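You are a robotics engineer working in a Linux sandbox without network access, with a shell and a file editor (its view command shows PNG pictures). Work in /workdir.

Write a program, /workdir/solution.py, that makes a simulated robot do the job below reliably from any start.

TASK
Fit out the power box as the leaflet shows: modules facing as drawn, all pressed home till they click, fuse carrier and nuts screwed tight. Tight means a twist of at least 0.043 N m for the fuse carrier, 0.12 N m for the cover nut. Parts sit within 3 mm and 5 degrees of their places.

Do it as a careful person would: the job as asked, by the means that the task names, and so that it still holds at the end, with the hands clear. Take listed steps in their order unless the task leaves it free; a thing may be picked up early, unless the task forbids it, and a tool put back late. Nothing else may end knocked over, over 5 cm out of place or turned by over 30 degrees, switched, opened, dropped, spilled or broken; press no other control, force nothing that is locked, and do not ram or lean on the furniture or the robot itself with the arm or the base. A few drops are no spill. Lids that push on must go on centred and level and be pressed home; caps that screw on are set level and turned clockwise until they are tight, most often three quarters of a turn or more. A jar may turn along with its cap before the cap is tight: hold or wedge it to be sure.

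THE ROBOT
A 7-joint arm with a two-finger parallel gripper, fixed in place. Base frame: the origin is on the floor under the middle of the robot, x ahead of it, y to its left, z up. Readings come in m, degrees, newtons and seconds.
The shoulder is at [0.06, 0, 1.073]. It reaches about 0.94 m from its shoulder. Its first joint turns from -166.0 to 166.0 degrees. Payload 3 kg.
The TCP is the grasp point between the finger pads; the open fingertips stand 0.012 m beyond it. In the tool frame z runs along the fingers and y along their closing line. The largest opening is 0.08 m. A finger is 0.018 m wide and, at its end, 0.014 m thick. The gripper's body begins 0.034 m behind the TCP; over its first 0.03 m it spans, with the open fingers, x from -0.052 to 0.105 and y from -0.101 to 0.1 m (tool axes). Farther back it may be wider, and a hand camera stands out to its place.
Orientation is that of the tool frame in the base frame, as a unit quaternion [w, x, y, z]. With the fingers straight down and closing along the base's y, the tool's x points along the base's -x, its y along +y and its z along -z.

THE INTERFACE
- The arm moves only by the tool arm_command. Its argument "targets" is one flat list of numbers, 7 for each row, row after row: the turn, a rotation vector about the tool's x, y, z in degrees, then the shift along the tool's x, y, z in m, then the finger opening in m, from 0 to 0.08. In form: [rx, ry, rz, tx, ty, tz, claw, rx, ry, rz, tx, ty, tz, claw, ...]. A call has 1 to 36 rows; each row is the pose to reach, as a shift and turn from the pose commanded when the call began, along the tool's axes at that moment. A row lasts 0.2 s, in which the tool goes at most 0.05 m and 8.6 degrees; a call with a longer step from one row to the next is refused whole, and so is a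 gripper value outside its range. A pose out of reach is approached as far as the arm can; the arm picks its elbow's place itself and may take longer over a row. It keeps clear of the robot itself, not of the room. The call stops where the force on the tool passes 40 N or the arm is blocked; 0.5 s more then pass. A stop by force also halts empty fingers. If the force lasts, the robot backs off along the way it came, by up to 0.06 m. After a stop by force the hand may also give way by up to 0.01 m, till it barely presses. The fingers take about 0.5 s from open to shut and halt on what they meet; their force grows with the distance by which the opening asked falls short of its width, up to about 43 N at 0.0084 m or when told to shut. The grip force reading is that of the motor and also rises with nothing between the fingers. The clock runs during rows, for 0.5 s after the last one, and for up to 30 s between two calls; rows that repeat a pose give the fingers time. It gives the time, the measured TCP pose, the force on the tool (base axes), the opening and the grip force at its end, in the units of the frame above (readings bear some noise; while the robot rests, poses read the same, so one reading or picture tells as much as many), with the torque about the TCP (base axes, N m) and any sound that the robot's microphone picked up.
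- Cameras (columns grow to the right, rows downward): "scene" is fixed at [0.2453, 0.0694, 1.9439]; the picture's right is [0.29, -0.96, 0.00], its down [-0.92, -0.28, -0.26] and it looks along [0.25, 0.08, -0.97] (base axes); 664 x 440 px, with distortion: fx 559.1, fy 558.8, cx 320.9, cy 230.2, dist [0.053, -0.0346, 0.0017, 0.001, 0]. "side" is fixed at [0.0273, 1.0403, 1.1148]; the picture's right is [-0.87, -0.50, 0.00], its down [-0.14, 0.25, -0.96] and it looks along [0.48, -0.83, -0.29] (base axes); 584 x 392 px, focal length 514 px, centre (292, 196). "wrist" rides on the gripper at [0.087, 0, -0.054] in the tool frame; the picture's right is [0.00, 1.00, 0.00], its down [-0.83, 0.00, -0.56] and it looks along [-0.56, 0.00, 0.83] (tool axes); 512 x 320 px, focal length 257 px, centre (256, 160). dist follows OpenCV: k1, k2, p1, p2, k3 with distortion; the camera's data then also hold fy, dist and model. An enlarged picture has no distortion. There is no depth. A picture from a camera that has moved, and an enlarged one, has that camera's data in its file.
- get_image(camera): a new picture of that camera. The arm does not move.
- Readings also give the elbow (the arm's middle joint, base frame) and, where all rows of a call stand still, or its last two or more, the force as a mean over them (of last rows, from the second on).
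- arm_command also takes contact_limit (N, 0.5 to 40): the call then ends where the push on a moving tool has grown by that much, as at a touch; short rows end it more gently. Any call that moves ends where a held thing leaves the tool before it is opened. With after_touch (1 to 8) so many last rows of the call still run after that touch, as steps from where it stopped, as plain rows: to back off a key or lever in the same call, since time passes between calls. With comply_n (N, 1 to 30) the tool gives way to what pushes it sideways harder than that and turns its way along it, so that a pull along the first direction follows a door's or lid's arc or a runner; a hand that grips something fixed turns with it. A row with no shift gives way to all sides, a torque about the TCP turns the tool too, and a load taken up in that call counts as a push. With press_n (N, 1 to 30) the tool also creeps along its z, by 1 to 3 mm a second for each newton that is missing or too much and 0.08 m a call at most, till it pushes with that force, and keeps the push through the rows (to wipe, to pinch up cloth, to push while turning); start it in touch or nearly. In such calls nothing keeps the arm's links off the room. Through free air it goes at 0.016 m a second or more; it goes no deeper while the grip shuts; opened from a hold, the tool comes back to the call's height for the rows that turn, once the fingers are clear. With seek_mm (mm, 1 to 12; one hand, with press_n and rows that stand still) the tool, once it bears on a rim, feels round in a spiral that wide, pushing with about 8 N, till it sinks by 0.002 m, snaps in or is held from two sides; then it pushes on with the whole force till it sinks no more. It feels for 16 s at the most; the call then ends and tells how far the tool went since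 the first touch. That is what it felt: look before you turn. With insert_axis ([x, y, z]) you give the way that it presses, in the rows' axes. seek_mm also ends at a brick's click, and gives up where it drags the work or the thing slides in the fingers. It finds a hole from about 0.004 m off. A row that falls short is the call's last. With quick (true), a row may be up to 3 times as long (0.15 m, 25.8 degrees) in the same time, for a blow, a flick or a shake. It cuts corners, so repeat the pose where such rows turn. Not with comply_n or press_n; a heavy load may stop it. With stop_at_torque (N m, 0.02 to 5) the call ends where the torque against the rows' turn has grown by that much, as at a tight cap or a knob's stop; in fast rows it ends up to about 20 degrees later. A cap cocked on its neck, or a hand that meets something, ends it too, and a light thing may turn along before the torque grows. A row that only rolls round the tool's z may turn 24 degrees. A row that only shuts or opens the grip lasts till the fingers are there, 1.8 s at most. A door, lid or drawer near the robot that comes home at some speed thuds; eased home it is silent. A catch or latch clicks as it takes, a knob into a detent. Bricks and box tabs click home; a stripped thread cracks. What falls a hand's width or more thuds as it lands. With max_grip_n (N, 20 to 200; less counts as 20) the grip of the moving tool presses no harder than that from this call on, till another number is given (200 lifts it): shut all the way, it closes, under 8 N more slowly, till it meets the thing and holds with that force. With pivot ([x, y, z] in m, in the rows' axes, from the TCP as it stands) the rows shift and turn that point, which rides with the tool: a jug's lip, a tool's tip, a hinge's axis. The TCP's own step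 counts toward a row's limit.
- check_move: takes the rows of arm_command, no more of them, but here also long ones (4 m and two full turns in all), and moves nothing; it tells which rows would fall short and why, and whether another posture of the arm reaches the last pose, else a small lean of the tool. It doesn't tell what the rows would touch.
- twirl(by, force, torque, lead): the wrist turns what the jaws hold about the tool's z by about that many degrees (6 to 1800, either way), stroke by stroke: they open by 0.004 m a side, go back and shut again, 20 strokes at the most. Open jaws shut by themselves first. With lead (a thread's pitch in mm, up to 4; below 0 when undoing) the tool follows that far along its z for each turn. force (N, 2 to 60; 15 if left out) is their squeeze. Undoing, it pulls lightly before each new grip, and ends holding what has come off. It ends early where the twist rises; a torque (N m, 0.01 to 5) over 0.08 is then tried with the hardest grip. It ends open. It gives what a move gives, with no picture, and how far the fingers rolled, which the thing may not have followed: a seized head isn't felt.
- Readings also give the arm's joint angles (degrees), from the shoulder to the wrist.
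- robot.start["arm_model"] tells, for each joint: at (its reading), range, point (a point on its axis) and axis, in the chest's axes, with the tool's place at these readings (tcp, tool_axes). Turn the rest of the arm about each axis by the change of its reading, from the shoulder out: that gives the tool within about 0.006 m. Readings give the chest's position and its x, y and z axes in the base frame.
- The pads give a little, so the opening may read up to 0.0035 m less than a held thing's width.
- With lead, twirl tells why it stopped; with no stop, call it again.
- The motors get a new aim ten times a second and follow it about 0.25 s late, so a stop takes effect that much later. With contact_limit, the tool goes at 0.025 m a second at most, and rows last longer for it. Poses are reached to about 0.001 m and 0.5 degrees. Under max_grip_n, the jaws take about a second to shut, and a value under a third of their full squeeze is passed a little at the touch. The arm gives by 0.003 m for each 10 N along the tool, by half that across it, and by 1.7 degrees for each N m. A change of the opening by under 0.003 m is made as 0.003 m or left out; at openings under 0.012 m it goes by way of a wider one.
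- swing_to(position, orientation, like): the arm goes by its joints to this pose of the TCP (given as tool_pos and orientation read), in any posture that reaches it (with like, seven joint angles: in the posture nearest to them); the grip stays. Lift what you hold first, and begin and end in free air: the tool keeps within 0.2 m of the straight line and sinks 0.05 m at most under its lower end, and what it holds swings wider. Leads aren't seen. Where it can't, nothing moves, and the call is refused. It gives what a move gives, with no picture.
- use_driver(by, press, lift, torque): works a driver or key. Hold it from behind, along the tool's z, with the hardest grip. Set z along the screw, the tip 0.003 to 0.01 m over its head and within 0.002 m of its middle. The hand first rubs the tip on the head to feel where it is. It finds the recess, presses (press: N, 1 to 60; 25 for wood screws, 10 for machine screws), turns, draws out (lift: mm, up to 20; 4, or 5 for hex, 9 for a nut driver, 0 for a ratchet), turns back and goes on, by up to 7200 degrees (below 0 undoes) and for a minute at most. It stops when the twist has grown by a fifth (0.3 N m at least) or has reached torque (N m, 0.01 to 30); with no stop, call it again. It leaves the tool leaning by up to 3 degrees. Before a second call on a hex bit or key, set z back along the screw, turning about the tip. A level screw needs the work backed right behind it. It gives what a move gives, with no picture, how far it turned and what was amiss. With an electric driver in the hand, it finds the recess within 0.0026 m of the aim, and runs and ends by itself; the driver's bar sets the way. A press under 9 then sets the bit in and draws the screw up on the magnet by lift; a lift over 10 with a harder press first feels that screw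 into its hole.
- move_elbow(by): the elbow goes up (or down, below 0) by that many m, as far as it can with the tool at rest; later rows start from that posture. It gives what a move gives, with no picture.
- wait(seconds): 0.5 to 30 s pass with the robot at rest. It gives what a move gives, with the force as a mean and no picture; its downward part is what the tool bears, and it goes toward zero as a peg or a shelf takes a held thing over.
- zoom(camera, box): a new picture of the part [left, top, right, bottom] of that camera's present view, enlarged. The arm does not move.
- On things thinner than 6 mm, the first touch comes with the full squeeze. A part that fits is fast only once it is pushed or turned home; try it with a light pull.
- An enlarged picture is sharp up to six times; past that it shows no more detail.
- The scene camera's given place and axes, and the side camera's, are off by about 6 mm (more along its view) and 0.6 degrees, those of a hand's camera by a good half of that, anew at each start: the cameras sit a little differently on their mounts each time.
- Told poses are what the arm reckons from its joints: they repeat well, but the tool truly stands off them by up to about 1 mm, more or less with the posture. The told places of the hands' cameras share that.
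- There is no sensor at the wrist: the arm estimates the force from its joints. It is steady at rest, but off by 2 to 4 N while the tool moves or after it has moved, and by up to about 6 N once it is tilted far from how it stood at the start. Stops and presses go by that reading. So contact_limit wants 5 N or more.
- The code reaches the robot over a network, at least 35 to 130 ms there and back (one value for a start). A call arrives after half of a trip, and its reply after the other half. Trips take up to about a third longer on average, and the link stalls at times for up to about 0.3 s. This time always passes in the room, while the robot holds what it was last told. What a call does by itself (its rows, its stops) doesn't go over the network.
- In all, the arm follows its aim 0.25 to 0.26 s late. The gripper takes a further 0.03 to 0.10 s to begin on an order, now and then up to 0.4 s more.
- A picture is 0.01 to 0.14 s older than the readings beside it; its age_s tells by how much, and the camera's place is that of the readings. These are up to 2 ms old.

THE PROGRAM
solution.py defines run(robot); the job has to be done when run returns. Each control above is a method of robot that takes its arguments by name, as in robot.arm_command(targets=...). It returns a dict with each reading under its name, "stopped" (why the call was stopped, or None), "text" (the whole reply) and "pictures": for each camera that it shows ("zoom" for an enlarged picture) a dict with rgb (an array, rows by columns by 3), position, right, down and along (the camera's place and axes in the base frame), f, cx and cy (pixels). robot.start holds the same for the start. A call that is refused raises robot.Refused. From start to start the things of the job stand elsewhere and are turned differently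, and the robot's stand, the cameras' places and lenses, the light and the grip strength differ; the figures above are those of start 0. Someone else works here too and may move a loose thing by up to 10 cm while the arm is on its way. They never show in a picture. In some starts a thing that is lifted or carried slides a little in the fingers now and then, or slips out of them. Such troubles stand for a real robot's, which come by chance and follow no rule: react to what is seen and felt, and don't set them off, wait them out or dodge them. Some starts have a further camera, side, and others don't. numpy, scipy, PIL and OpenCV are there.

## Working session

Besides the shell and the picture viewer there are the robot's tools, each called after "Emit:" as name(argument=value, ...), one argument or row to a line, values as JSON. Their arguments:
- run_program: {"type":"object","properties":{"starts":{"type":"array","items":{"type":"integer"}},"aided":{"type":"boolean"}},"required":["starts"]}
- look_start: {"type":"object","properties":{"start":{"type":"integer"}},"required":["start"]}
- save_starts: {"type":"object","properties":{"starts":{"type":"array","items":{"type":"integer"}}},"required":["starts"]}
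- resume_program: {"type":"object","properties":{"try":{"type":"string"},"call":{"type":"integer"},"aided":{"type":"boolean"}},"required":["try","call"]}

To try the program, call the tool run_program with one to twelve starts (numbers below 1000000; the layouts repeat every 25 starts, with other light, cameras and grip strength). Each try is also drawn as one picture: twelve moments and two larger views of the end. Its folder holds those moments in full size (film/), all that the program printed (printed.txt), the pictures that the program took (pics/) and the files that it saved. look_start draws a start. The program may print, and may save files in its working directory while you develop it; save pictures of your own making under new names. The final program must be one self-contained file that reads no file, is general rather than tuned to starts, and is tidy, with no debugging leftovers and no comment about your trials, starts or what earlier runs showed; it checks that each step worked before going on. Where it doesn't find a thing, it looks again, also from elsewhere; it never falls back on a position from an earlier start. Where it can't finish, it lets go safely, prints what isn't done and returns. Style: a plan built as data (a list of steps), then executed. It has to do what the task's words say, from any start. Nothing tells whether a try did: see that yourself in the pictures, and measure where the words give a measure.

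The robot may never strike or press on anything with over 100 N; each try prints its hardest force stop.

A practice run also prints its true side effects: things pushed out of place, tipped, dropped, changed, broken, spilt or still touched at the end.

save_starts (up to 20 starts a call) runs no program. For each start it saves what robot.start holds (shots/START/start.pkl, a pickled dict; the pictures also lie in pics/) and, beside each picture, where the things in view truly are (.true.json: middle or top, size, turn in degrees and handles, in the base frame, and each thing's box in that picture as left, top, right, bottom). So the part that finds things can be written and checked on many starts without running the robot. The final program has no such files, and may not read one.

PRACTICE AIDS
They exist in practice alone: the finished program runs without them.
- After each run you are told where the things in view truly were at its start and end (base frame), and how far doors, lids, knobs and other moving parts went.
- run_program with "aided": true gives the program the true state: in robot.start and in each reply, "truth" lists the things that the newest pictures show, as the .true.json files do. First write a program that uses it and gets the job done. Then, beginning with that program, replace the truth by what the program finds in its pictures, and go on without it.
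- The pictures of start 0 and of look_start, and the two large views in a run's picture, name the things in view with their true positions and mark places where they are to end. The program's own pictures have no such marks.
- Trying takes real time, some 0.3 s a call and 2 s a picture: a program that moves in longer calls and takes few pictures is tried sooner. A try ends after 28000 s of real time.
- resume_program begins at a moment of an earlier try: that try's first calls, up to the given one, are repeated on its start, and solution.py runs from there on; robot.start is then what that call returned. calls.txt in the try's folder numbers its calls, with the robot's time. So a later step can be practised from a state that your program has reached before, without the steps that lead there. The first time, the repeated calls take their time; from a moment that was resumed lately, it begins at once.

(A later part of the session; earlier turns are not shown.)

```bash
cd /workdir; cat parts/c_*.py parts/d_*.py
```

```text
# ---------------------------------------------------------------- shapes

def rect(width, length, z, x=0, y=0):
    return np.array([[x + a * width / 2, y + b * length / 2, z] for a, b in ((-1, -1), (1, -1), (1, 1), (-1, 1))])


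def disc(diameter, z, x=0, y=0, corners=24):
    angle = np.arange(corners) * 2 * np.pi / corners
    return np.c_[x + diameter / 2 * np.cos(angle), y + diameter / 2 * np.sin(angle), np.full(corners, z)]


class Solid:
    """A convex piece lofted through rings (bottom first); a single ring is a flat marking."""

    def __init__(self, paint, *rings, rounding=0.0):
        rings = np.array(rings, float) / 1000
        ahead = np.roll(rings, -1, 1)
        self.paint, self.rounding, self.flat = paint, rounding / 1000, len(rings) == 1
        self.points = rings.reshape(-1, 3)
        ends = rings[[0, -1]]
        bottom, top = unit(np.cross(ends[:, 1] - ends[:, 0], ends[:, 2] - ends[:, 1]))
        sides = unit(np.cross(ahead[:-1] - rings[:-1], rings[1:] - rings[:-1]))
        row = np.ones((1,) + rings.shape[1:])
        bands = np.concatenate([row * (bottom if self.flat else -bottom), sides, row * top])
        around = np.stack([rings, ahead, bands[:-1], bands[1:]], 2)
        upward = np.stack([rings[:-1], rings[1:], sides, np.roll(sides, 1, 1)], 2)
        self.edges = np.concatenate([around, upward]).reshape(-1, 4, 3)     # two ends and two face normals each
        walls = unit(np.cross(ahead - rings, top)) if self.flat else sides
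        self.normals = np.vstack([top, -bottom, walls.reshape(-1, 3)])
        self.offsets = (self.normals @ self.points.T).max(1) + self.rounding + 1e-5

    def distance(self, eye, rays, shrink=0.0):
        """After how many of their lengths some rays meet the piece (infinite where they miss it), and its normals there."""
        rate = rays @ self.normals.T
        share = (self.offsets - shrink - self.normals @ eye) / np.where(abs(rate) < 1e-12, 1e-12, rate)
        enter, leave = np.where(rate < 0, share, 0), np.where(rate >= 0, share, np.inf).min(1)
        return np.where(enter.max(1) < leave, enter.max(1), np.inf), self.normals[enter.argmax(1)]

    def moved(self, pose):
        solid, turned_by = copy(self), pose[:3, :3].T
        solid.points, solid.normals = apply(pose, self.points), self.normals @ turned_by
        solid.edges = np.concatenate([apply(pose, self.edges[:, :2]), self.edges[:, 2:] @ turned_by], 1)
        solid.offsets = self.offsets + solid.normals @ pose[:3, 3]
        return solid

    def hides(self, eye, points):
        return np.zeros(len(points), bool) if self.flat else self.distance(eye, points - eye, 0.0004)[0] < 1


def slab(paint, width, length, low, high, rounding=0.0):
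    size = width - 2 * rounding, length - 2 * rounding
    return Solid(paint, rect(*size, low + rounding), rect(*size, high - rounding), rounding=rounding)


def turned(paint, *profile, x=0):
    """A round piece from (diameter, height) pairs."""
    return Solid(paint, *[disc(diameter, z, x) for diameter, z in profile])


def module(width, paint, *details):
    body = Solid("body", rect(width - 8.7, 32.3, -20), rect(width - 5.1, 35.9, -16), rect(width - 5.1, 35.9, 0))
    return [body, slab(paint, width, 45, 0, 12, rounding=1), *details]


def rocker(paint, mark):
    def sloping(ring):
        return ring + np.outer(ring[:, 1], [0, 0, 0.083])
    return [Solid(paint, rect(16.6, 35.1, 11), sloping(rect(16.6, 35.1, 13.45)), rounding=0.6),
            Solid(mark, sloping(rect(8, 3.2, 14.2, y=-13.5)))]


FACE = 12.3
BACK_ROW = [shift(x, .039, 0) for x in (-.069, -.0345, 0, .0345, .069)]
FRONT_ROW = [shift((i - 3.5) * .023, -.039, 0) for i in range(8)]
STUDS = [shift(x, 0, 0) for x in (-.108, .108)]
SLOTS = [Solid("black", rect(width, 36.2, 0.05, *place[:2, 3] * 1000))
         for place, width in zip(BACK_ROW + FRONT_ROW, [40.2, 17.2] * 2 + [40.2] + [17.2] * 8)]
BOX_TOP = [Solid("metal", rect(243.3, 163.2, 0)), *SLOTS]
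BOX_HEIGHT = 0.045
TABLE = rect(1.2, 0.7, -BOX_HEIGHT, y=0.095)        # its corners, from the box that is screwed to it

SHAPES = {
    "socket": module(45, "white", *[Solid("black", disc(d, FACE, x, y)) for d, x, y in ((8.6, 0, 11), (6.3, 9.5, -9), (6.3, -9.5, -9))]),
    "dimmer": module(45, "white", *[Solid("black", disc(1.9, FACE, *Rz(a)[:2, 0] * 18, 8)) for a in range(-30, 211, 40)],
                     turned("metal", (6, 12), (6, 19.6), (4.4, 21))),
    "switch": module(22, "white", *rocker("white", "red")),
    "main switch": module(22, "red", *rocker("red", "white")),
    "fuse": module(22, "gloss", Solid("black", disc(6.8, 12.1))),
    "blank": module(22, "grey"),
    "lamp": module(22, "green", turned("white", (6, 12), (6, 16.6), (4.4, 18))),
    "charger": module(22, "blue", *[Solid(paint, rect(w, h, z, y=y)) for y in (8.5, -8.5)
                                    for paint, w, h, z in (("black", 13, 6, FACE), ("white", 10.3, 2.3, FACE + .1))]),
    "data": module(22, "yellow", Solid("black", rect(12.9, 9.8, FACE, y=2.3)), Solid("black", rect(6, 4.4, FACE, y=-5))),
    "carrier": [turned("black", (14.8, 0), (16, 0.6), (16, 15.4), (14.8, 16)), turned("white", (4.2, -22), (6, -20.5), (6, 0))],
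    "lens": [turned("orange", (13.5, 0), (13.5, 7.8), (12.9, 11.3), (7, 12.5))],
    "knob": [turned("grey", (23.4, 0), (23.4, 8.8), (22.3, 14.8), (12, 15.8))],
    "nut": [turned("brass", (17.5, 0), (17.5, 10.6), (16.2, 13.8), (8, 14.8))],
    "cover": [slab("cream", 244, 164, 0, 8), *[Solid("gap", rect(185.2, 46.8, 8.05, y=y)) for y in (39, -39)],
              *[Solid("black", disc(5.5, 8.05, x)) for x in (108, -108)], slab("cream", 98, 12, 8, 26)],
    "cover's bars": [Solid("cream", rect(w, h, 0, x, y), rect(w, h, 8, x, y)) for w, h, x, y in
                     ((244, 20, 0, 72), (244, 32, 0, 0), (244, 20, 0, -72), (30, 164, 107, 0), (30, 164, -107, 0))],
    "rack": [slab("wood", 230, 44, -28, 0, rounding=1), Solid("black", disc(7.5, 0.05))],
    "box": [slab("metal", 244, 164, -45, 0), *SLOTS, slab("metal", 292, 24, -45, -42), slab("metal", 278, 10, -42, -39),
            *[turned("metal", (5, 0), (5, 17), x=x) for x in (-108, 108)]],
    "leaflet": [Solid("gap", rect(420, 297, -4, y=148.5), rect(420, 297, 0, y=148.5))],
    "easel": [Solid("gap", rect(424, 190, 0, y=98), rect(424, 190, 6, y=98))],
    "finger": [Solid("gap", rect(18, 14, -6, y=7), rect(18, 14, 12, y=7)),
               Solid("gap", rect(22, 19, -34, y=17.5), rect(22, 19, -6, y=17.5))],
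}
BLOCKS = {kind: np.array([block(s.points.min(0) * 1000 - s.rounding * 1000, s.points.max(0) * 1000 + s.rounding * 1000)
                          for s in solids if not s.flat]) for kind, solids in SHAPES.items()}
CORNERS = {kind: np.vstack([s.points + s.rounding * np.sign(s.points - s.points.mean(0)) for s in solids if not s.flat])
           for kind, solids in SHAPES.items()}

SQUARE = ("socket", "dimmer")
NARROW = ("blank", "switch", "main switch", "fuse", "lamp", "charger", "data")
CAPS = ("lens", "knob", "nut")
ROUND = ("carrier", *CAPS)
FACINGS = {**dict.fromkeys(SQUARE, (0, 90, 180, 270)), **dict.fromkeys(("switch", "main switch", "data"), (0, 180))}    # unlike turns


@dataclass(eq=False)
class Thing:
    kind: str
    pose: np.ndarray
    likelihood: float = 0.0
    mounted: bool = False
    studied: bool = False       # for a cap: it was seen from straight above, so it is known how it lies

    @property
    def solids(self):
        return SHAPES[self.kind]

    @property
    def blocks(self):
        return self.pose @ BLOCKS[self.kind]

    @property
    def corners(self):
        return apply(self.pose, CORNERS[self.kind])

    @property
    def middle(self):
        return apply(self.pose, (CORNERS[self.kind].min(0) + CORNERS[self.kind].max(0)) / 2)

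    @property
    def floor(self):
        return self.corners[:, 2].min()

    @property
    def radius(self):
        return norm(self.corners - self.middle, axis=1).max()

    @property
    def tilt(self):
        return np.degrees(np.arccos(np.clip(self.pose[2, 2], -1, 1)))


def overlap(first, second):
    """How deep two things would be in each other."""
    return -gaps(first.blocks, second.blocks).min()


def resting(kind, turned_by):
    """A thing's pose, turned so, with its middle over the origin and its lowest point at height 0."""
    thing = Thing(kind, turned_by)
    return shift(*-thing.middle[:2], -thing.floor) @ turned_by


def fingers(tool, opening):
    return [Thing("finger", tool @ Rz(side) @ shift(0, opening / 2, 0)) for side in (0, 180)]

# ---------------------------------------------------------------- seeing

class View:
    """A picture with its camera; mount corrects the camera's told pose."""

    def __init__(self, picture, mount):
        self.rgb = picture["rgb"].astype(np.float32)
        self.focal, self.centre = picture["f"], np.array([picture["cx"], picture["cy"]]) - 0.5
        self.told = shift(picture["position"])
        self.told[:3, :3] = Rotation.from_matrix(np.c_[picture["right"], picture["down"], picture["along"]]).as_matrix()
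        self.pose = self.told @ mount
        self.eye = self.pose[:3, 3]
        self.image = cv2.GaussianBlur(np.sqrt(self.rgb + 8), (0, 0), 0.8)
        red, green, blue = 2 * np.log(self.image).transpose(2, 0, 1)
        self.tints = np.dstack([(red + green + blue) / 3, green - (red + blue) / 2, (red - blue) / 2])

    def project(self, points):
        local = (points - self.eye) @ self.pose[:3, :3]
        return local[..., :2] / np.maximum(local[..., 2:], 1e-3) * self.focal + self.centre

    def rays(self, pixels):
        slope = (pixels - self.centre) / self.focal
        return np.concatenate([slope, np.ones_like(slope[..., :1])], -1) @ self.pose[:3, :3].T

    def scale(self, point):
        """Pixels per mm at a point."""
        return self.focal / max((point - self.eye) @ self.pose[:3, 2], 0.01) / 1000

    def on_level(self, pixels, height):
        rays = self.rays(pixels)
        return self.eye + rays * (height - self.eye[2]) / np.minimum(rays[..., 2:], -1e-3)

    def inside(self, pixels, border=1):
        return ((pixels > border) & (pixels < np.array(self.rgb.shape[1::-1]) - 1 - border)).all(-1)


def sample(image, pixels):
    return cv2.remap(image, np.asarray(pixels, np.float32), None, cv2.INTER_LINEAR, borderMode=cv2.BORDER_REPLICATE)


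def outline(solids, pose, view, screens=()):
    """Points on a shape's visible edges, their pixels and the edges' normals in the picture.

    screens are things that may stand in the way.
    """
    eye = apply(inv(pose), view.eye)
    points, along, owner = [], [], []
    for index, solid in enumerate(solids):
        a, b, left, right = solid.edges.transpose(1, 0, 2)
        ray = unit(eye - a)
        facing_left, facing_right = (left * ray).sum(1), (right * ray).sum(1)
        rim = (facing_left > 0) != (facing_right > 0)
        sharp = solid.flat | ((left * right).sum(1) < 0.6) & (solid.rounding == 0)
        drawn = rim | sharp & (np.minimum(facing_left, facing_right) > 0.1)
        bulge = unit(left * abs(facing_right)[:, None] + right * abs(facing_left)[:, None]) * solid.rounding
        length = norm(view.project(apply(pose, a)) - view.project(apply(pose, b)), axis=1)
        count = np.where(drawn, np.clip(np.round(length / 5), 1, 80), 0).astype(int)
        i = np.repeat(np.arange(len(a)), count)
        share = (np.arange(len(i)) - np.repeat(np.cumsum(count) - count, count) + 0.5) / count[i]
        points.append(a[i] + share[:, None] * (b - a)[i] + bulge[i])
        along.append(unit(b - a)[i])
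        owner.append(np.full(len(i), index))
    points, along, owner = np.vstack(points), np.vstack(along), np.concatenate(owner)
    pixels = view.project(apply(pose, points))
    seen = view.inside(pixels, 3)
    for index, solid in enumerate(solids):
        seen &= ~solid.hides(eye, points) | (owner == index)
    for screen in screens:
        back = inv(screen.pose)
        for solid in screen.solids:
            seen &= ~solid.hides(apply(back, view.eye), apply(back @ pose, points))
    tangent = unit(view.project(apply(pose, points + 1e-4 * along)) - pixels)
    return points[seen], pixels[seen], (tangent[:, ::-1] * [1, -1])[seen]


def find_edges(view, pixels, normals, reach):
    """The nearest clear colour step along each normal: its offset in pixels and how clear it is (0 to 1)."""
    steps = np.arange(-int(reach) - 2, int(reach) + 3)
    line = pixels[:, None] + normals[:, None] * steps[:, None]
    aside = (normals[:, ::-1] * [1.5, -1.5])[:, None]
    profile = sum(sample(view.image, line + k * aside) for k in (-1, 0, 1)) / 3
    slope = norm(profile[:, 2:] - profile[:, :-2], axis=2)
    before, peak, after = slope[:, :-2], slope[:, 1:-1], slope[:, 2:]
    clear = peak ** 2 / (peak ** 2 + 0.6 ** 2) * ((peak >= before) & (peak > after))
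    best = (clear * np.sqrt(peak) * np.exp(-0.7 * (steps[2:-2] / reach) ** 2)).argmax(1)
    before, peak, after, clear = (v[np.arange(len(best)), best] for v in (before, peak, after, clear))
    return steps[2:-2][best] + np.clip(0.5 * (after - before) / np.maximum(2 * peak - before - after, 1e-6), -0.5, 0.5), clear


def refine(solids, pose, view, spread, reaches, screens=(), axes=np.eye(4)):
    """Fits a shape's pose to the edges in a view; also tells what share of its edges is there.

    spread says how far it may be off along and about some axes (m, radians); reaches are in pixels.
    """
    origin, weights, total = shift(pose[:3, 3] - axes[:3, 3]) @ axes, np.asarray(spread, float) ** -2, np.zeros(6)
    local = inv(origin) @ pose
    for reach in reaches:
        points, pixels, normals = outline(solids, pose, view, screens)
        if len(points) < 12:
            return pose, 0.0
        offset, clear = find_edges(view, pixels, normals, reach)
        moved = [view.project(apply(origin @ motion(total + d) @ local, points)) for d in np.eye(6) * 1e-5]
        slopes = ((moved - pixels) * normals).sum(2) / 1e-5
        step = np.zeros(6)
        for share in (1, 0.6, 0.35, 0.25):
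            trust = slopes * clear / (1 + ((offset - step @ slopes) / max(share * reach, 0.6)) ** 2) ** 2 / 4
            step = np.linalg.solve(trust @ slopes.T + np.diag(weights), trust @ offset - total * weights)
        total += step
        pose = origin @ motion(total) @ local
    return pose, float(np.mean(clear * (abs(offset - step @ slopes) < 1.5)))


def edge_maps(image, slack, blind=False):
    """For each of eight directions, how clear an edge lies within some pixels of each place; blind pixels tell nothing."""
    dy, dx = np.gradient(image, axis=(0, 1))
    xx, xy, yy = (dx * dx).sum(2), (dx * dy).sum(2), (dy * dy).sum(2)
    size = 2 * int(np.ceil(slack)) + 1
    maps = []
    for angle in np.arange(8) * np.pi / 4:
        power = np.maximum((xx - yy) * np.cos(angle) + 2 * xy * np.sin(angle) - 0.3 * (xx + yy), 0)
        clear = np.float32(np.minimum(power / (power + 0.06), np.where(blind, 0.45, 1)))
        near = cv2.dilate(clear, cv2.getStructuringElement(cv2.MORPH_ELLIPSE, (size, size)))
        maps.append(np.pad(cv2.blur(near, (size, size))[1:-1, 1:-1], 1, constant_values=0.35))
    return np.array(maps)


def search(solids, turns, spots, view, maps, screens=()):
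    """Tries a shape in each of some turns at each of some spots; gives a (score, pose) for each turn, best first."""
    middle, corner = spots.mean(0), np.array(maps.shape[:0:-1])[:, None, None] - 1
    local = np.float32((spots - middle) @ view.pose[:3, :3]).T[:, :, None]
    hits = []
    for pose in shift(middle) @ turns:
        points, _, normals = outline(solids, pose, view, screens)
        skip = len(points) // 80 + 1
        seen = local + np.float32(apply(inv(view.pose) @ pose, points[::skip])).T[:, None]
        column, row = np.clip(np.int32(seen[:2] / seen[2] * view.focal + view.centre[:, None, None] + 0.5), 0, corner)
        scores = (maps[np.int32(np.round(heading(normals[::skip]) / 22.5)) % 8, row, column] - 0.4).sum(1) * skip
        hits.append((scores.max(), shift(spots[scores.argmax()] - middle) @ pose))
    return sorted(hits, key=lambda hit: -hit[0])


def find_box(view, guess, span, yaws):
    """Searches the level plane round a guess for the pattern of the box's slots; gives the pose and the likeness."""
    cell = 0.003 if span > 0.1 else 0.001
    half = np.round(np.array([.118, .078]) / cell).astype(int)
    pattern = np.ones(2 * half[::-1] + 1, np.float32)
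    for slot in SLOTS:
        cv2.fillConvexPoly(pattern, np.int32((slot.points[:, :2] / cell + half) * 16), 0, shift=4)
    nx, ny = half + int(span / cell)
    y, x = np.mgrid[-ny:ny + 1, -nx:nx + 1] * cell
    grey, found = view.image.mean(2), []
    for frame in guess @ Rz(yaws):
        flat = sample(grey, view.project(apply(frame, np.dstack([x, y, 0 * x]))))
        _, likeness, _, corner = cv2.minMaxLoc(cv2.matchTemplate(flat, pattern, cv2.TM_CCOEFF_NORMED))
        found.append((frame @ shift(*(corner + half - [nx, ny]) * cell, 0), likeness))
    return max(found, key=lambda hit: hit[1])


def calibrate(sightings, box):
    """The camera's mount and the box's pose that agree best with (told camera pose, box as seen from it) pairs."""
    def misfit(x):
        rows = [change(box @ motion(x[6:]), told @ motion(x[:6]) @ seen) * [1, 1, 1, .25, .25, .25] for told, seen in sightings]
        return np.r_[np.ravel(rows), x[:6] * 0.03, x[9:11] * 0.3] * 1000
    fit = least_squares(misfit, np.zeros(12), loss="soft_l1", f_scale=0.5)
    return motion(fit.x[:6]), box @ motion(fit.x[6:]), abs(fit.fun).max() / 1000
```

```bash
cd /workdir; cat parts/e_*.py parts/f_*.py
```

```text
# ---------------------------------------------------------------- telling things apart

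PAINTS = {      # brightness against the table's and its spread; greenness and warmth against grey (all logarithms)
    "table": (-.1, .4, .10, 0), "metal": (0, .8, 0, 0), "cream": (.3, .35, 0, .08), "white": (.42, .3, 0, .03),
    "grey": (.05, .3, 0, 0), "gloss": (-.5, .4, 0, 0), "body": (-.52, .3, -.01, 0), "black": (-.85, .45, 0, 0),
    "blue": (-.25, .35, -.03, -.41), "green": (-.25, .35, .44, -.05), "red": (-.35, .35, -.45, .55),
    "yellow": (-.05, .35, .45, .68), "wood": (0, .4, .03, .26), "orange": (-.3, .4, .22, .84), "brass": (-.2, .6, .45, .75),
}
FAMILIES = [    # kinds of one outline, and the ways that it can lie, each with the range of turns that look different
    (NARROW, [(np.eye(4), 180), (Ry(81), 360), (Rx(76), 360), (Rx(180), 180)]),
    (SQUARE, [(np.eye(4), 90), (Ry(81), 360), (Rx(180), 90)]),
    *[((kind,), [(np.eye(4), 1), (Ry(90), 360), (Rx(180), 1)]) for kind in ROUND],
]
FINDABLE = {"carrier": 350, "lens": 250, "nut": 300, "knob": 330, "cover": 9000, "rack": 12000,      # least likelihoods
            **dict.fromkeys(NARROW, 800), **dict.fromkeys(SQUARE, 1400)}
LEVELS = {"box": (0, .008, .012), "cover": (.008,), "rack": (0,)}       # heights at which a fallen part may lie on these
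LEVEL, LEANING = (.003, .003, .0001, .01, .01, .1), (.003, .003, .002, .12, .12, .1)      # spreads of a resting thing's pose


def misfit(tints, paint, upward=1.0):
    """How unlike a paint some pixels are; the less a face is turned upward, the darker and greener it shows."""
    if paint not in PAINTS:
        return np.ones(tints.shape[:-1])
    (light, spread, *hue), shade = PAINTS[paint], np.clip(1 - upward, 0, 1)
    hue, seen = np.array(hue), tints[..., 1:] + PAINTS["table"][2:] - np.multiply.outer(shade ** 2, [0.06, -0.02])
    strength = np.clip(seen @ hue / (hue @ hue + 1e-9), 0.6, 1.3)
    off = ((seen - strength[..., None] * hue) ** 2).sum(-1) / (0.03 + 0.15 * norm(hue)) ** 2
    return np.log(spread / 0.35) + np.log1p(off + ((tints[..., 0] - light + 0.55 * shade) / spread) ** 2)


def balance(view, table):
    """Makes a view's tints relative to the table's, as bright as the table is in this view."""
    view.tints -= table
    bare = misfit(view.tints, "table") < 1.2
    if bare.mean() > 0.15:
        view.tints[..., 0] -= np.median(view.tints[bare, 0])
    return view


def in_line(things, view, point, radius):
    """Those things that may show near a point in the view."""
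    ray = unit(point - view.eye)
    return [thing for thing in things if norm(np.cross(thing.middle - view.eye, ray)) < thing.radius + 1.5 * radius]


def edge_gain(solids, pose, view, others):
    """By how many mm the edges of a shape that are there outweigh those that are missing."""
    _, pixels, normals = outline(solids, pose, view, others)
    if not len(pixels):
        return 0.0
    offset, clear = find_edges(view, pixels, normals, 2)
    return (clear * (abs(offset) < 1.5) - 0.4).sum() * 5 / view.scale(pose[:3, 3])


def likeliest(guesses, view, others):
    """Of some things in about one place, the one that best explains the colours and edges there."""
    scale, pixels = view.scale(guesses[0].middle), np.vstack([view.project(thing.corners) for thing in guesses])
    step, size = max(round(0.7 * scale), 1), np.array(view.rgb.shape[1::-1])
    low, high = np.clip([pixels.min(0), pixels.max(0) + 1], 0, size).astype(int)
    row, column = np.mgrid[low[1]:high[1]:step, low[0]:high[0]:step].reshape(2, -1)
    tints, rays = view.tints[row, column], view.rays(np.c_[column, row])

    def painted(things, depth, cost):
        for thing in things:
            eye, local = apply(inv(thing.pose), view.eye), rays @ thing.pose[:3, :3]
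            for solid in thing.solids:
                distance, normals = solid.distance(eye, local)
                i = distance < depth
                depth[i], cost[i] = distance[i], misfit(tints[i], solid.paint, normals[i] @ thing.pose[2, :3])
        return depth, cost

    depth, cost = painted(others, np.full(len(rays), 1e3), misfit(tints, "table"))
    for thing in guesses:
        colours = (cost - painted([thing], depth.copy(), cost.copy())[1]).sum() * (step / scale) ** 2
        thing.likelihood = colours + 8 * edge_gain(thing.solids, thing.pose, view, others)
    return max(guesses, key=lambda thing: thing.likelihood)


def fit(solids, pose, view, others, spread=LEVEL, reaches=(3, 2, 1.2, 0)):
    """As refine, with reaches in mm."""
    scale = view.scale(pose[:3, 3])
    return refine(solids, pose, view, spread, [max(reach * scale, 2) for reach in reaches], others)[0]


def has_hole(thing, view):
    """Whether the middle of a module's face is darker than the rest of it."""
    middle, around = (sample(view.tints, view.project(apply(thing.pose, disc(d, 12) / 1000))[None])[0, :, 0] for d in (4, 15))
    return np.median(middle) < np.median(around) - 0.12


def is_open(cap, view):
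    """Whether the rim of a hole shows all round in the upper end of a standing cap."""
    rim = view.project(apply(cap.pose, disc(0.0065, CORNERS[cap.kind][:, 2].max() * (cap.tilt < 90))))
    return np.percentile(find_edges(view, rim, unit(rim - rim.mean(0)), view.scale(cap.middle))[1], 25) > 0.6


def faces_right(thing, view, others):
    """Whether no other facing suits a module's markings clearly better."""
    guesses = [Thing(thing.kind, thing.pose @ Rz(yaw)) for yaw in FACINGS.get(thing.kind, (0,))]
    return likeliest(guesses, view, others).likelihood < guesses[0].likelihood + 100


def family_of(kind):
    return next(set(family) for family, _ in FAMILIES if kind in family)


def identify(thing, view, others, kinds):
    """A thing with its kind and facing chosen among those that have its outline, and fitted with all its details."""
    alike = sorted({thing.kind, *family_of(thing.kind) & set(kinds)})
    thing = likeliest([Thing(kind, thing.pose @ Rz(yaw)) for kind in alike for yaw in FACINGS.get(kind, (0,))], view, others)
    thing = likeliest([thing, Thing(thing.kind, fit(thing.solids, thing.pose, view, others, reaches=(2, 1.2, 0)))], view, others)
    if thing.kind in ROUND and 25 < thing.tilt < 155:
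        thing.pose = shift(thing.pose[:3, 3]) @ Rz(heading(thing.pose[:, 2])) @ Ry(thing.tilt)
    if thing.kind in ("fuse", "blank") and thing.tilt < 20:
        thing.kind = "fuse" if has_hole(thing, view) else "blank"
    return thing


def patch(middle, span, step):
    line = np.arange(-round(span / step), round(span / step) + 1) * step
    return np.array([[x, y, 0] for x in line for y in line]) + middle


def explained(view, things, border):
    """Where a view is expected to show the edges of known things, or the insides of their holes."""
    mask = np.zeros(view.rgb.shape[:2], np.uint8)
    for thing in things:
        for pixel in outline(thing.solids, thing.pose, view, [other for other in things if other is not thing])[1]:
            cv2.circle(mask, np.int32(np.round(pixel)), border, 1, -1)
        for hole in SLOTS if thing.kind == "box" else []:
            if not any(other.mounted and apart(other.pose, thing.pose @ shift(hole.points.mean(0)))[0] < 0.001 for other in things):
                cv2.fillConvexPoly(mask, np.int32(view.project(apply(thing.pose, hole.points))), 1)
    return mask > 0


def recognise(view, spot, span, kinds, others, rests_tried=None):
    """The likeliest thing of these kinds that rests within some span of a spot."""
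    others = in_line(others, view, spot, span + 0.035)
    maps = edge_maps(view.image, 1.5 * view.scale(spot), explained(view, others, 3))
    spots, found = patch(spot, span, 0.002), []
    for family, rests in FAMILIES:
        wanted, core = [kind for kind in family if kind in kinds], SHAPES[family[0]][:2]
        if not wanted:
            continue
        poses = [fit(core, pose, view, others) for rest, turns in rests[:rests_tried] for _, pose in
                 search(core, Rz(np.arange(0, turns, 10)) @ resting(family[0], rest), spots, view, maps, others)[:2]]
        for pose in sorted(poses, key=lambda pose: -edge_gain(core, pose, view, others))[:3]:
            leaning = Thing(family[0], fit(core, pose, view, others, LEANING))
            if leaning.tilt > 20 and edge_gain(core, leaning.pose, view, others) > edge_gain(core, pose, view, others) + 20:
                ray = leaning.middle - view.eye
                pose = shift(ray * (spot[2] - leaning.floor) / ray[2]) @ leaning.pose
            found.append(likeliest([Thing(kind, pose) for kind in wanted], view, others))
    return identify(max(found, key=lambda thing: thing.likelihood), view, others, kinds)


def relocate(thing, view, span, others):
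    """A thing where it shows now, if it has shifted by up to some span but not turned."""
    others = in_line(others, view, thing.middle, span + thing.radius)
    maps = edge_maps(view.image, 1.5 * view.scale(thing.middle), explained(view, others, 3))
    _, pose = search(thing.solids, (shift(-thing.middle) @ thing.pose)[None], patch(thing.middle, span, 0.002), view, maps, others)[0]
    return likeliest([Thing(thing.kind, fit(thing.solids, pose, view, others, (.003, .003, .0001, .001, .001, .001)))], view, others)


def find_on(base, views, kinds, others):
    """Things of these kinds that may lie on the box, the cover or the rack: found in one view, their heights in another."""
    first, second = views
    rows, height = ((0,), 0) if base.kind == "rack" else ((-.055, 0, .055), 0.008)
    for spot in apply(base.pose, [[x, y, height] for x in (-.09, -.03, .03, .09) for y in rows]):
        thing = recognise(first, spot, 0.032, kinds, others)
        if thing.likelihood > FINDABLE[thing.kind] / 3:
            ray, near = thing.middle - first.eye, in_line(others, second, thing.middle, 0.04)
            poses = shift(np.outer(base.pose[2, 3] + np.arange(-0.021, 0.03, 0.0015) - thing.floor, ray / ray[2])) @ thing.pose
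            poses = sorted(poses, key=lambda pose: -edge_gain(thing.solids, pose, second, near))[:4]
            seen = likeliest([Thing(thing.kind, fit(thing.solids, pose, second, near, reaches=(2, 1.2, 0))) for pose in poses], second, near)
            seen.likelihood = np.sqrt(max(seen.likelihood, 0) * thing.likelihood)
            lifts = [lift for level in LEVELS[base.kind] if abs(lift := base.pose[2, 3] + level - seen.floor) < 0.004]
            seen.pose = shift(ray / ray[2] * min(lifts, key=abs, default=0)) @ seen.pose
            if all(norm(seen.middle - other.middle) > 0.012 for other in others if other is not base):
                yield seen


def find_flat(kind, view, spots, others, lean=0):
    """Searches a wide view for the cover or the rack, lying at one of some spots and leaning by up to so much."""
    leans = [Rx(x) @ Ry(y) for x, y in product(range(-lean, lean + 1, 12), repeat=2) if np.hypot(x, y) <= lean]
    turns = np.concatenate([Rz(np.arange(0, 180, 4)) @ leaning @ resting(kind, np.eye(4)) for leaning in leans])
    hits = search(SHAPES[kind], turns, spots, view, edge_maps(view.image, 2))[:6 + lean]
    spread = (.006, .006, .01, .1, .1, .05) if lean else (.006, .006, .0001, .001, .001, .05)
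    poses = [fit(SHAPES[kind], pose, view, others, spread, (8, 5, 0)) for _, pose in hits]
    return max((likeliest([Thing(kind, pose)], view, others) for pose in poses), key=lambda thing: thing.likelihood)


def refit_cover(cover, view, others, table):
    """The cover as it lies in a close view: flat on the table at that height, or leaning on something."""
    leans = ((0, 0, 0), (12, 0, .017), (-12, 0, .017), (20, 0, .028), (-20, 0, .028), (0, 9, .019), (0, -9, .019))
    poses = [fit(cover.solids, up(lift) @ cover.pose @ Rx(x) @ Ry(y), view, others, (.01, .01, .01, .1, .1, .05), (10, 7, 4, 2, 0))
             for x, y, lift in leans]
    pose = max(poses, key=lambda pose: edge_gain(cover.solids, pose, view, others))
    if Thing("cover", pose).tilt < 2 and pose[2, 3] < table + 0.004:
        pose = fit(cover.solids, shift(*pose[:2, 3], table) @ Rz(heading(pose[:, 0])), view, others, (.004, .004, .0001, .002, .002, .03))
    return likeliest([Thing("cover", pose)], view, others)


def find_leaflet(view, box, others):
    """The leaflet and the foot of its easel, by the outline that it cuts out of the table's green."""
    green = cv2.GaussianBlur(np.clip(view.tints[..., 1], -0.08, -0.02) * 40, (0, 0), 1)[..., None]
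    spots = apply(box, patch([0, 0.25, -BOX_HEIGHT], 0.25, 0.005))
    turns = Rz(heading(box[:, 0]) + np.arange(-30, 31, 2)) @ Rx(60)
    _, pose = search(SHAPES["leaflet"], turns, spots, view, edge_maps(green, 2), others)[0]
    return [Thing("leaflet", pose, mounted=True), Thing("easel", pose @ Rx(-60), mounted=True)]


def silhouettes(view, things, border):
    mask = np.zeros(view.rgb.shape[:2], np.uint8)
    for thing in things:
        for solid in thing.solids:
            cv2.fillConvexPoly(mask, cv2.convexHull(np.int32(np.round(view.project(apply(thing.pose, solid.points))))), 1)
    return cv2.dilate(mask, np.ones((2 * border + 1,) * 2, np.uint8)) > 0


def oddest_spot(view, box, things, tried):
    """The pixel where the table in a wide view shows most of what no known thing explains, and how much."""
    smooth = cv2.medianBlur(np.uint8(view.image * 15), 41) / 15
    oddness = np.clip(norm(view.image - smooth, axis=2) - 0.8, 0, 1.5) + np.clip(misfit(view.tints, "table") - 1.8, 0, 1)
    table = np.zeros(oddness.shape, np.uint8)
    cv2.fillConvexPoly(table, np.int32(view.project(apply(box, TABLE))), 1)
    oddness *= (cv2.erode(table, np.ones((7, 7), np.uint8)) > 0) & ~silhouettes(view, things, 3)
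    for pixel in tried:
        cv2.circle(oddness, np.int32(pixel), 8, 0, -1)
    _, most, _, pixel = cv2.minMaxLoc(cv2.GaussianBlur(oddness, (0, 0), 3))
    return np.array(pixel, float), most


# ---------------------------------------------------------------- moving

ROBOT_BLOCKS = [    # which of link_frames carries it, a block, and how far the robot stands out round that
    (3, block((-85, -2, -2), (2, 71, 58)), .062), (4, block((-2, -2, -215), (2, 78, 1)), .06), (5, block((0, -8, 0), (88, 38, 10)), .05),
    (7, block((-46, -88, -158), (46, 88, -102)), .002), (7, block((-20, -101, -125), (20, 101, -34)), .004),
    (7, block((-52, -18, -82), (-25, 18, -44)), .003), (7, block((25, -6, -98), (81, 6, -69)), .002),
    (7, CAMERA @ block((-15, -7, -24), (15, 20, 4)), .002),
]
ROOM_BLOCKS = np.array([    # from the box: the table, the wall, and whatever stands on the benches to both sides
    block((-1500, -255, -100), (1500, 445, -45)), block((-1500, 445, -100), (1500, 500, 1500)),
    block((660, -255, -100), (1500, 445, 75)), block((-1500, -255, -100), (-660, 445, 75)),
])


def arm_gap(joints, obstacles):
    """How near the robot, without its fingers, comes to some blocks in a posture."""
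    frames = link_frames(joints)
    blocks = np.array([frames[index] @ shape for index, shape, _ in ROBOT_BLOCKS])
    return (gaps(blocks, obstacles).min(1) - [padding for _, _, padding in ROBOT_BLOCKS]).min()


def blocks_of(things):
    return np.concatenate([thing.blocks for thing in things])


class Arm:
    """The robot's controls, in terms of poses."""

    def __init__(self, robot):
        self.robot, self.reading = robot, robot.start
        self.opening, self.heard = robot.start["width"], ""
        self.idle = self.force      # the force that was last read in free air

    @property
    def pose(self):
        pose = shift(self.reading["tool_pos"])
        pose[:3, :3] = Rotation.from_quat(np.roll(self.reading["orientation"], -1)).as_matrix()
        return pose

    @property
    def joints(self):
        return np.array(self.reading["joint angles"])

    @property
    def width(self):
        return self.reading["width"]

    @property
    def force(self):
        return np.array(self.reading["wrist_force"])

    @property
    def clicked(self):
        """Whether a catch was heard to take, and not to let go again."""
        return self.heard.rfind("snap") > self.heard.rfind("pop")

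    def call(self, control, **arguments):
        try:
            self.reading = getattr(self.robot, control)(**arguments)
        except self.robot.Refused as refusal:
            raise Refusal(f"{control} was refused: {refusal}") from refusal
        self.heard += str(self.reading.get("heard") or "")
        return self.reading["stopped"]

    def move(self, pose, step=0.03, rest=0, **options):
        """Goes straight to a pose, in rows of some length, and rests for some more; tells why it was stopped, if so."""
        six = change(self.pose, pose)
        count = int(np.clip(np.ceil(max(norm(six[:3]) / step, np.degrees(norm(six[3:])) / 6)), 1, 36 - rest))
        shares = [*np.arange(1, count + 1) / count, *[1] * rest]
        rows = [[*np.degrees(six[3:]) * share, *six[:3] * share, self.opening] for share in shares]
        return self.call("arm_command", targets=np.ravel(rows).tolist(), **options)

    def glide(self, pose, **options):
        """A move that is to meet nothing."""
        if stopped := self.move(pose, **options):
            raise Trouble(f"the hand was stopped: {stopped}")

    def touch(self, pose, step=0.002):
        """Goes from free air towards a pose until it meets something."""
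        self.idle = self.force
        self.move(pose, step, contact_limit=7)

    def ease(self):
        """Takes most of the downward push off the tool; the force reading is too rough to take all of it off."""
        for _ in range(3):
            push = (self.force - self.idle)[2]
            if push < 10:
                break
            self.move(up(2.3e-4 * (push - 6)) @ self.pose, rest=1)

    def twirl(self, by, torque, lead):
        """Turns what is between the jaws, and leaves them open; tells whether it took the torque."""
        stopped = self.call("twirl", by=by, force=40, torque=torque, lead=lead)
        self.opening = self.width
        if stopped and "twist" not in stopped:
            raise Trouble(f"the turning was stopped: {stopped}")
        return bool(stopped)

    def grip(self, opening):
        self.opening = float(np.clip(opening, 0, 0.08))
        self.move(self.pose)

    def swing(self, joints):
        """Goes by the joints, in halves where the tool would leave the straight line by much or the robot asks for it."""
        halfway, turning = (self.joints + joints) / 2, abs(joints - self.joints).max()
        start, middle, end = self.pose, link_frames(halfway)[-1], link_frames(joints)[-1]
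        if norm((middle - (start + end) / 2)[:3, 3]) < 0.12 and middle[2, 3] > min(start[2, 3], end[2, 3]) - 0.025 and turning < 150:
            try:
                stopped = self.call("swing_to", position=end[:3, 3].tolist(), like=joints.tolist(),
                                    orientation=np.roll(Rotation.from_matrix(end[:3, :3]).as_quat(), 1).tolist())
            except Refusal:
                if turning < 15:
                    raise
            else:
                if stopped:
                    raise Trouble(f"the hand was stopped: {stopped}")
                return
        self.swing(halfway)
        self.swing(joints)

    def picture(self, middle=None, half=160):
        """The wrist camera's picture, or the part of it that reaches half so many pixels up and down from a middle."""
        if middle is None:
            return self.robot.get_image(camera="wrist")["pictures"]["wrist"]
        half = np.clip(half, 27, 160) * np.array([1.6, 1])
        middle = np.clip(middle, half, [512, 320] - half)
        return self.robot.zoom(camera="wrist", box=np.r_[middle - half, middle + half].tolist())["pictures"]["zoom"]
```

```bash
cd /workdir; cat parts/g_*.py
```

```text
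# ---------------------------------------------------------------- the bench and what is on it

SIDES = ((0, -10), (-70, 35), (90, -5), (90, 45), (-60, 0), (0, 30), (50, 20))      # yaws and pitches to look at a place from


def twins(kind):
    """The kinds that may look the same as this one unless they stand upright."""
    return next((pair for pair in (("fuse", "blank"), SQUARE) if kind in pair), (kind,))


def may_be(part, kind):
    return part.kind == kind or part.tilt > 20 and part.kind in twins(kind)


def aim(point, yaw, pitch, distance):
    """The tool pose from which the wrist camera sees a point just over its picture's middle."""
    return shift(point) @ Rz(yaw) @ DOWN @ Ry(pitch) @ shift(-apply(CAMERA, unit(np.array([0, -.175, 1])) * distance))


def ways_out(pose, joints):
    """No posture, or one that is higher up than a pose, nearer to the middle of the arm's reach or off to one side."""
    outward = (pose[:3, 3] - SHOULDER) * [1, 1, 0]
    ahead, lack = Rz(heading(outward)), 0.5 - norm(outward)
    poses = [shift(apply(ahead, [np.clip(lack, -inward, inward), aside, lift])) @ pose for lift, inward, aside in
             ((.05, .05, 0), (0, .08, 0), (.12, .12, 0), (.12, 0, 0), (.2, .2, 0), (.32, .32, 0), (.08, .1, .07), (.08, .1, -.07))]
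    return [[]] + [[way] for pose in poses if (way := posture(pose, joints)) is not None]


class Bench:
    """Knows where things are, looks for them, and moves the hand among them."""

    def __init__(self, arm, kinds):
        self.arm, self.wanted = arm, list(kinds)
        self.mount, self.tint = np.eye(4), np.zeros(3)
        self.box, self.things = None, []
        self.held = None        # a Thing whose pose is in the tool frame
        self.goal = np.eye(4)   # where the hand set out for last
        self.shunned = []       # such goals after which the present step went wrong
        self.refused = []       # postures that the robot would not swing to
        self.surveys = 0        # how many this step has needed
        self.level = np.eye(4)  # axes, in the tool frame, that were level when it was picked up

    @property
    def table(self):
        return self.box[2, 3] - BOX_HEIGHT

    def others(self, thing=None):
        return [other for other in self.things if other is not thing]

    def alike(self, kind):
        return [thing for thing in self.things if thing.kind in twins(kind) and not thing.mounted]

    def needed(self, kind):
        return sum(map(self.wanted.count, twins(kind)))

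    def lacking(self):
        """The kinds of small parts of which fewer are known for sure than the job still needs."""
        return {kind for kind in self.wanted if kind != "cover"
                and sum(thing.likelihood > 1.8 * FINDABLE[kind] for thing in self.alike(kind)) < self.needed(kind)}

    def screens(self, thing=None):
        return self.others(thing) + fingers(self.arm.pose, self.arm.width)

    def obstacles(self, thing=None):
        return np.concatenate([self.box @ ROOM_BLOCKS, blocks_of(self.others(thing))])

    def view(self, point=None, radius=0.0):
        """The wrist camera's view, enlarged to some radius round a point if one is given."""
        if point is None:
            return balance(View(self.arm.picture(), self.mount), self.tint)
        local = apply(inv(self.arm.pose @ CAMERA @ self.mount), point)
        picture = self.arm.picture(local[:2] / local[2] * 257 + [256, 160], radius / local[2] * 257)
        return balance(View(picture, self.mount), self.tint)

    def is_free(self, route, growth):
        """Whether robot and load keep clear on a way through some postures; from its ends the room asked grows by degrees."""
        obstacles = self.obstacles()
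        carried = blocks_of(fingers(np.eye(4), self.arm.width) + [self.held] * bool(self.held))
        way = np.vstack([np.linspace(a, b, int(abs(b - a).max() / 3) + 2) for a, b in zip(route, route[1:])])

        def room(joints):
            frames = link_frames(joints)
            return min(arm_gap(joints, obstacles), gaps(frames[-1] @ carried, obstacles).min(), frames[3, 0, 3] - REAR + 0.02)

        needed = np.min([room(way[end]) - 0.003 + growth * abs(way - way[end]).max(1) for end in (0, -1)], 0)
        return all(room(joints) > min(least, 0.02) for joints, least in zip(way, needed))

    def travel(self, pose, like=None):
        """Swings the tool to a pose in free air, as low as is safe."""
        self.goal, start, end = pose, self.arm.joints, posture(pose, like)
        if end is None:
            raise Trouble("a pose is out of reach")
        routes = [[start, *first, *last, end] for first in ways_out(self.arm.pose, start) for last in ways_out(pose, end)]
        routes.sort(key=lambda route: norm(np.diff(route, axis=0), axis=1).sum())
        route = next((route for growth in (0.001, 0.0003) for route in routes if self.is_free(route, growth)), None)
        if route is None:
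            raise Trouble("there is no free way to a pose")
        try:
            for joints in route[1:]:
                self.arm.swing(joints)
        except Refusal:
            self.refused.append(end)
            raise

    def can_travel(self, pose):
        try:
            self.travel(pose)
        except Trouble:
            return False
        return True

    def locate_box(self):
        """Looks round for the box, then measures it and the camera's mount from several sides."""
        facing = heading(self.arm.pose[:3, 3] - SHOULDER)
        for azimuth in sorted((-80, -45, 0, 45, 80), key=lambda a: abs(a - facing) + 200 * (abs(a) > 45)):
            ahead = shift(*SHOULDER[:2], 0) @ Rz(azimuth)
            self.arm.swing(posture(ahead @ shift(.38, 0, 1.2) @ DOWN @ Ry(5)))
            box, likeness = find_box(self.view(), ahead @ shift(.55, 0, .785) @ Rz(-90), 0.4, np.arange(-90, 91, 3))
            if likeness > 0.7:
                break
        else:
            raise Trouble("the box is not to be seen")
        self.box, sightings = box, []
        self.things = [Thing("box", box, mounted=True)]
        self.things += [Thing("leaflet", box @ shift(x, 0.09, -BOX_HEIGHT) @ Rx(60)) for x in (-0.2, 0.2)]     # where it could be
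        for yaw, pitch in SIDES:
            if len(sightings) < 4 and self.can_travel(aim(box[:3, 3], heading(box[:3, 3] - SHOULDER) + yaw, pitch, 0.32)):
                view = View(self.arm.picture([256, 115], 115), self.mount)
                seen, _ = find_box(view, self.box, 0.025, np.arange(-4, 5))
                seen, quality = refine(BOX_TOP, seen, view, [.01] * 3 + [.05] * 3, (5, 4, 3, 2, 2))
                if quality > 0.5:
                    sightings.append((view.told, inv(view.pose) @ seen))
                    self.mount, self.box, error = calibrate(sightings, self.box)
        if len(sightings) < 3 or error > 0.003:
            raise Trouble("the views of the box don't agree")
        self.things[0].pose = self.box

    def lookout(self, x, y):
        """The tool pose for a wide view of the table from over a place (from the box), with its near edge at the top."""
        outward = (apply(self.box, [x, y, 0]) - SHOULDER) * [1, 1, 0]
        eye = SHOULDER * [1, 1, 0] + unit(outward) * np.clip(norm(outward), 0.27, 0.53) + [0, 0, self.table + 0.58]
        lean = np.degrees(np.arctan2(-0.275 - apply(inv(self.box), eye)[1], 0.58)) + 32
        return shift(eye) @ Rz(heading(self.box[:, 1])) @ DOWN @ Ry(34.2 - lean) @ shift(-CAMERA[:3, 3])

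    def locate_leaflet(self):
        """Also takes the table's colour, by which all other colours are judged."""
        self.travel(self.lookout(0, -0.16))
        view = self.view()
        self.tint += np.median(sample(view.tints, view.project(apply(self.box, patch([0, 0, -BOX_HEIGHT], .24, .02)))[None])[0], 0)
        self.things[1:] = find_leaflet(self.view(), self.box, self.things[:1] + fingers(self.arm.pose, self.arm.width))

    def note(self, thing, share=1.0):
        """Takes in a thing that was seen, if it has some share of the likelihood asked for, and drops less likely rivals."""
        on_table = (abs(apply(inv(self.box), thing.middle) - TABLE.mean(0)) < np.ptp(TABLE, axis=0) / 2)[:2].all()
        if thing.likelihood < share * FINDABLE[thing.kind] or not on_table:
            return False
        rivals = [other for other in self.things if not other.mounted and max(other.radius, thing.radius) < 0.05 and overlap(thing, other) > 0.009]
        if any(other.likelihood > thing.likelihood for other in rivals):
            return False
        self.things = [other for other in self.things if other not in rivals] + [thing]
        if len(alike := self.alike(thing.kind)) > max(self.needed(thing.kind), 1):
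            self.things.remove(min(alike, key=lambda other: other.likelihood))
        return thing in self.things

    def scan(self, x, least):
        """Finds what lies on the part of the table round some x; least is how odd a spot has to be for a closer look."""
        wide, tried = self.view(), []
        for kind in ("cover", "rack"):
            if kind in (*self.wanted, "rack") and not any(thing.kind == kind for thing in self.things):
                thing = find_flat(kind, wide, apply(self.box, patch([x, 0, -BOX_HEIGHT], 0.27, 0.006)), self.screens())
                if overlap(thing, self.things[0]) < 0.02 and self.note(thing) and kind == "rack":
                    self.scan_rack(thing)
        while len(tried) < 30:
            pixel, oddness = oddest_spot(wide, self.box, self.screens(), tried)
            if oddness < least:
                break
            tried.append(pixel)
            spot = wide.on_level(pixel, self.table + 0.015)
            if abs(apply(inv(self.box), spot)[0] - x) < 0.42:
                self.note(recognise(self.view(spot, 0.06), spot - [0, 0, 0.015], 0.026, self.wanted, self.screens()))

    def scan_rack(self, rack):
        for x in (-0.09, -0.045, 0.045, 0.09):
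            if set(CAPS) & set(self.wanted):
                spot = apply(rack.pose, [x, 0, 0])
                self.note(recognise(self.view(spot, 0.04), spot, 0.012, set(CAPS) & set(self.wanted), self.screens(), 1))

    def two_views(self, point, radius):
        """Views of a place from two clearly different sides, as far as they can be had."""
        views = []
        for yaw, pitch in sorted(SIDES, key=lambda side: abs(side[1] - (24, 24, -10, 10)[self.surveys % 4])):
            pose = aim(point, heading(point - SHOULDER) + yaw, pitch, 0.32)
            ray = unit(point - (pose @ CAMERA)[:3, 3])
            if len(views) < 2 and all(ray @ unit(point - view.eye) < 0.9 for view in views) and self.can_travel(pose):
                views.append(self.view(point, radius))
        return views

    def scan_tops(self):
        """Looks for what is lacking on the box, the cover and the rack."""
        if self.needed("cover") and not self.alike("cover") and self.can_travel(self.lookout(0, -0.16)):
            spots = np.vstack([patch([0, 0, height], 0.2, 0.007) for height in (-0.015, 0.02)])
            self.note(find_flat("cover", self.view(), apply(self.box, spots), self.screens(), lean=24), 2)
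        for base in self.things[:1] + self.alike("cover") + self.alike("rack"):
            if self.lacking() and len(views := self.two_views(base.pose[:3, 3], 0.13)) == 2:
                for thing in list(find_on(base, views, self.lacking(), self.things)):
                    thing.likelihood /= 1 + sum(norm(goal[:2, 3] - thing.middle[:2]) < 0.02 for goal in self.shunned)
                    self.note(thing, 0.5 if thing.kind in ("blank", "fuse", "knob", *SQUARE) else 1)     # faint on metal

    def survey(self):
        """Forgets the loose things and finds them anew; while a step lasts, each time from elsewhere and more keenly."""
        aside, least = ((0.0, 0.75), (0.12, 0.5), (-0.12, 0.35))[self.surveys % 3]
        self.surveys += 1
        self.arm.grip(0.08)
        known = [thing for thing in self.things if not thing.mounted]
        for x in (0.36, 0, -0.36):
            if self.can_travel(self.lookout(x + aside, abs(aside) - 0.16)):
                self.things = [thing for thing in self.things if thing not in known]
                self.scan(x + aside, least)
        self.scan_tops()

    def look_round(self):
        self.locate_box()
        self.locate_leaflet()
        self.survey()
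        self.surveys = 0

    def loose(self, kind):
        """The part of a kind that lies on the box, or else nearest; looks again, also from elsewhere, if none is known."""
        for look_again in (True, True, True, False):
            if parts := [part for part in self.alike(kind) if may_be(part, kind)]:
                part = min(parts, key=lambda part: (part.middle[2] < self.table + 0.038, part.kind != kind, norm(part.middle - SHOULDER)))
                part.kind = kind
                return part
            if look_again:
                self.survey()
        raise Trouble(f"the {kind} is not to be found")

    def study(self, cap):
        """Sees from straight above how a cap lies, since from aside all ways look alike; only its foot has a hole."""
        poses = sorted((aim(cap.middle, yaw, 24, 0.2) for yaw in range(0, 360, 30)), key=lambda pose: apart(self.arm.pose, pose)[1])
        if not any(map(self.can_travel, poses)):
            raise Trouble(f"the {cap.kind} can't be seen from above")
        view = self.view(cap.middle, 0.045)
        seen = recognise(view, np.r_[cap.middle[:2], cap.floor], 0.02, [cap.kind], self.screens(cap))
        if 25 < seen.tilt < 155:
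            mistaken = cap.likelihood == np.inf and seen.pose[:2, 2] @ cap.pose[:2, 2] < -0.5       # it was laid down otherwise
        else:
            mistaken = is_open(seen, view) != (seen.tilt > 90)
        if mistaken:
            seen.pose = seen.pose @ up(CORNERS[cap.kind][:, 2].max()) @ Rx(180)
        return seen

    def observe(self, part):
        """Looks closely at a loose part; gives it as it lies now, or None, forgetting it, if it isn't there."""
        if part.kind in CAPS and not part.studied:
            seen = self.study(part)
        else:
            view, others = self.view(part.middle, part.radius + 0.022), self.screens(part)
            if part.kind in CAPS:
                seen = relocate(part, view, 0.014, others)
            elif part.kind == "cover":
                seen = refit_cover(part, view, others, self.table)
            else:
                kinds = family_of(part.kind) & set(self.wanted)
                lifts = (0, -.006, .006, .012) if part.floor > self.table + 0.004 else (0,)
                spots = [np.r_[part.middle[:2], part.floor + lift] for lift in lifts]
                seen = max((recognise(view, spot, 0.014, kinds, others) for spot in spots), key=lambda thing: thing.likelihood)
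        seen.studied = True
        self.things.remove(part)
        if self.note(seen, 0.3 if part.kind in CAPS else 0.5):
            return seen
        self.shunned.append(self.goal)
        return None
```

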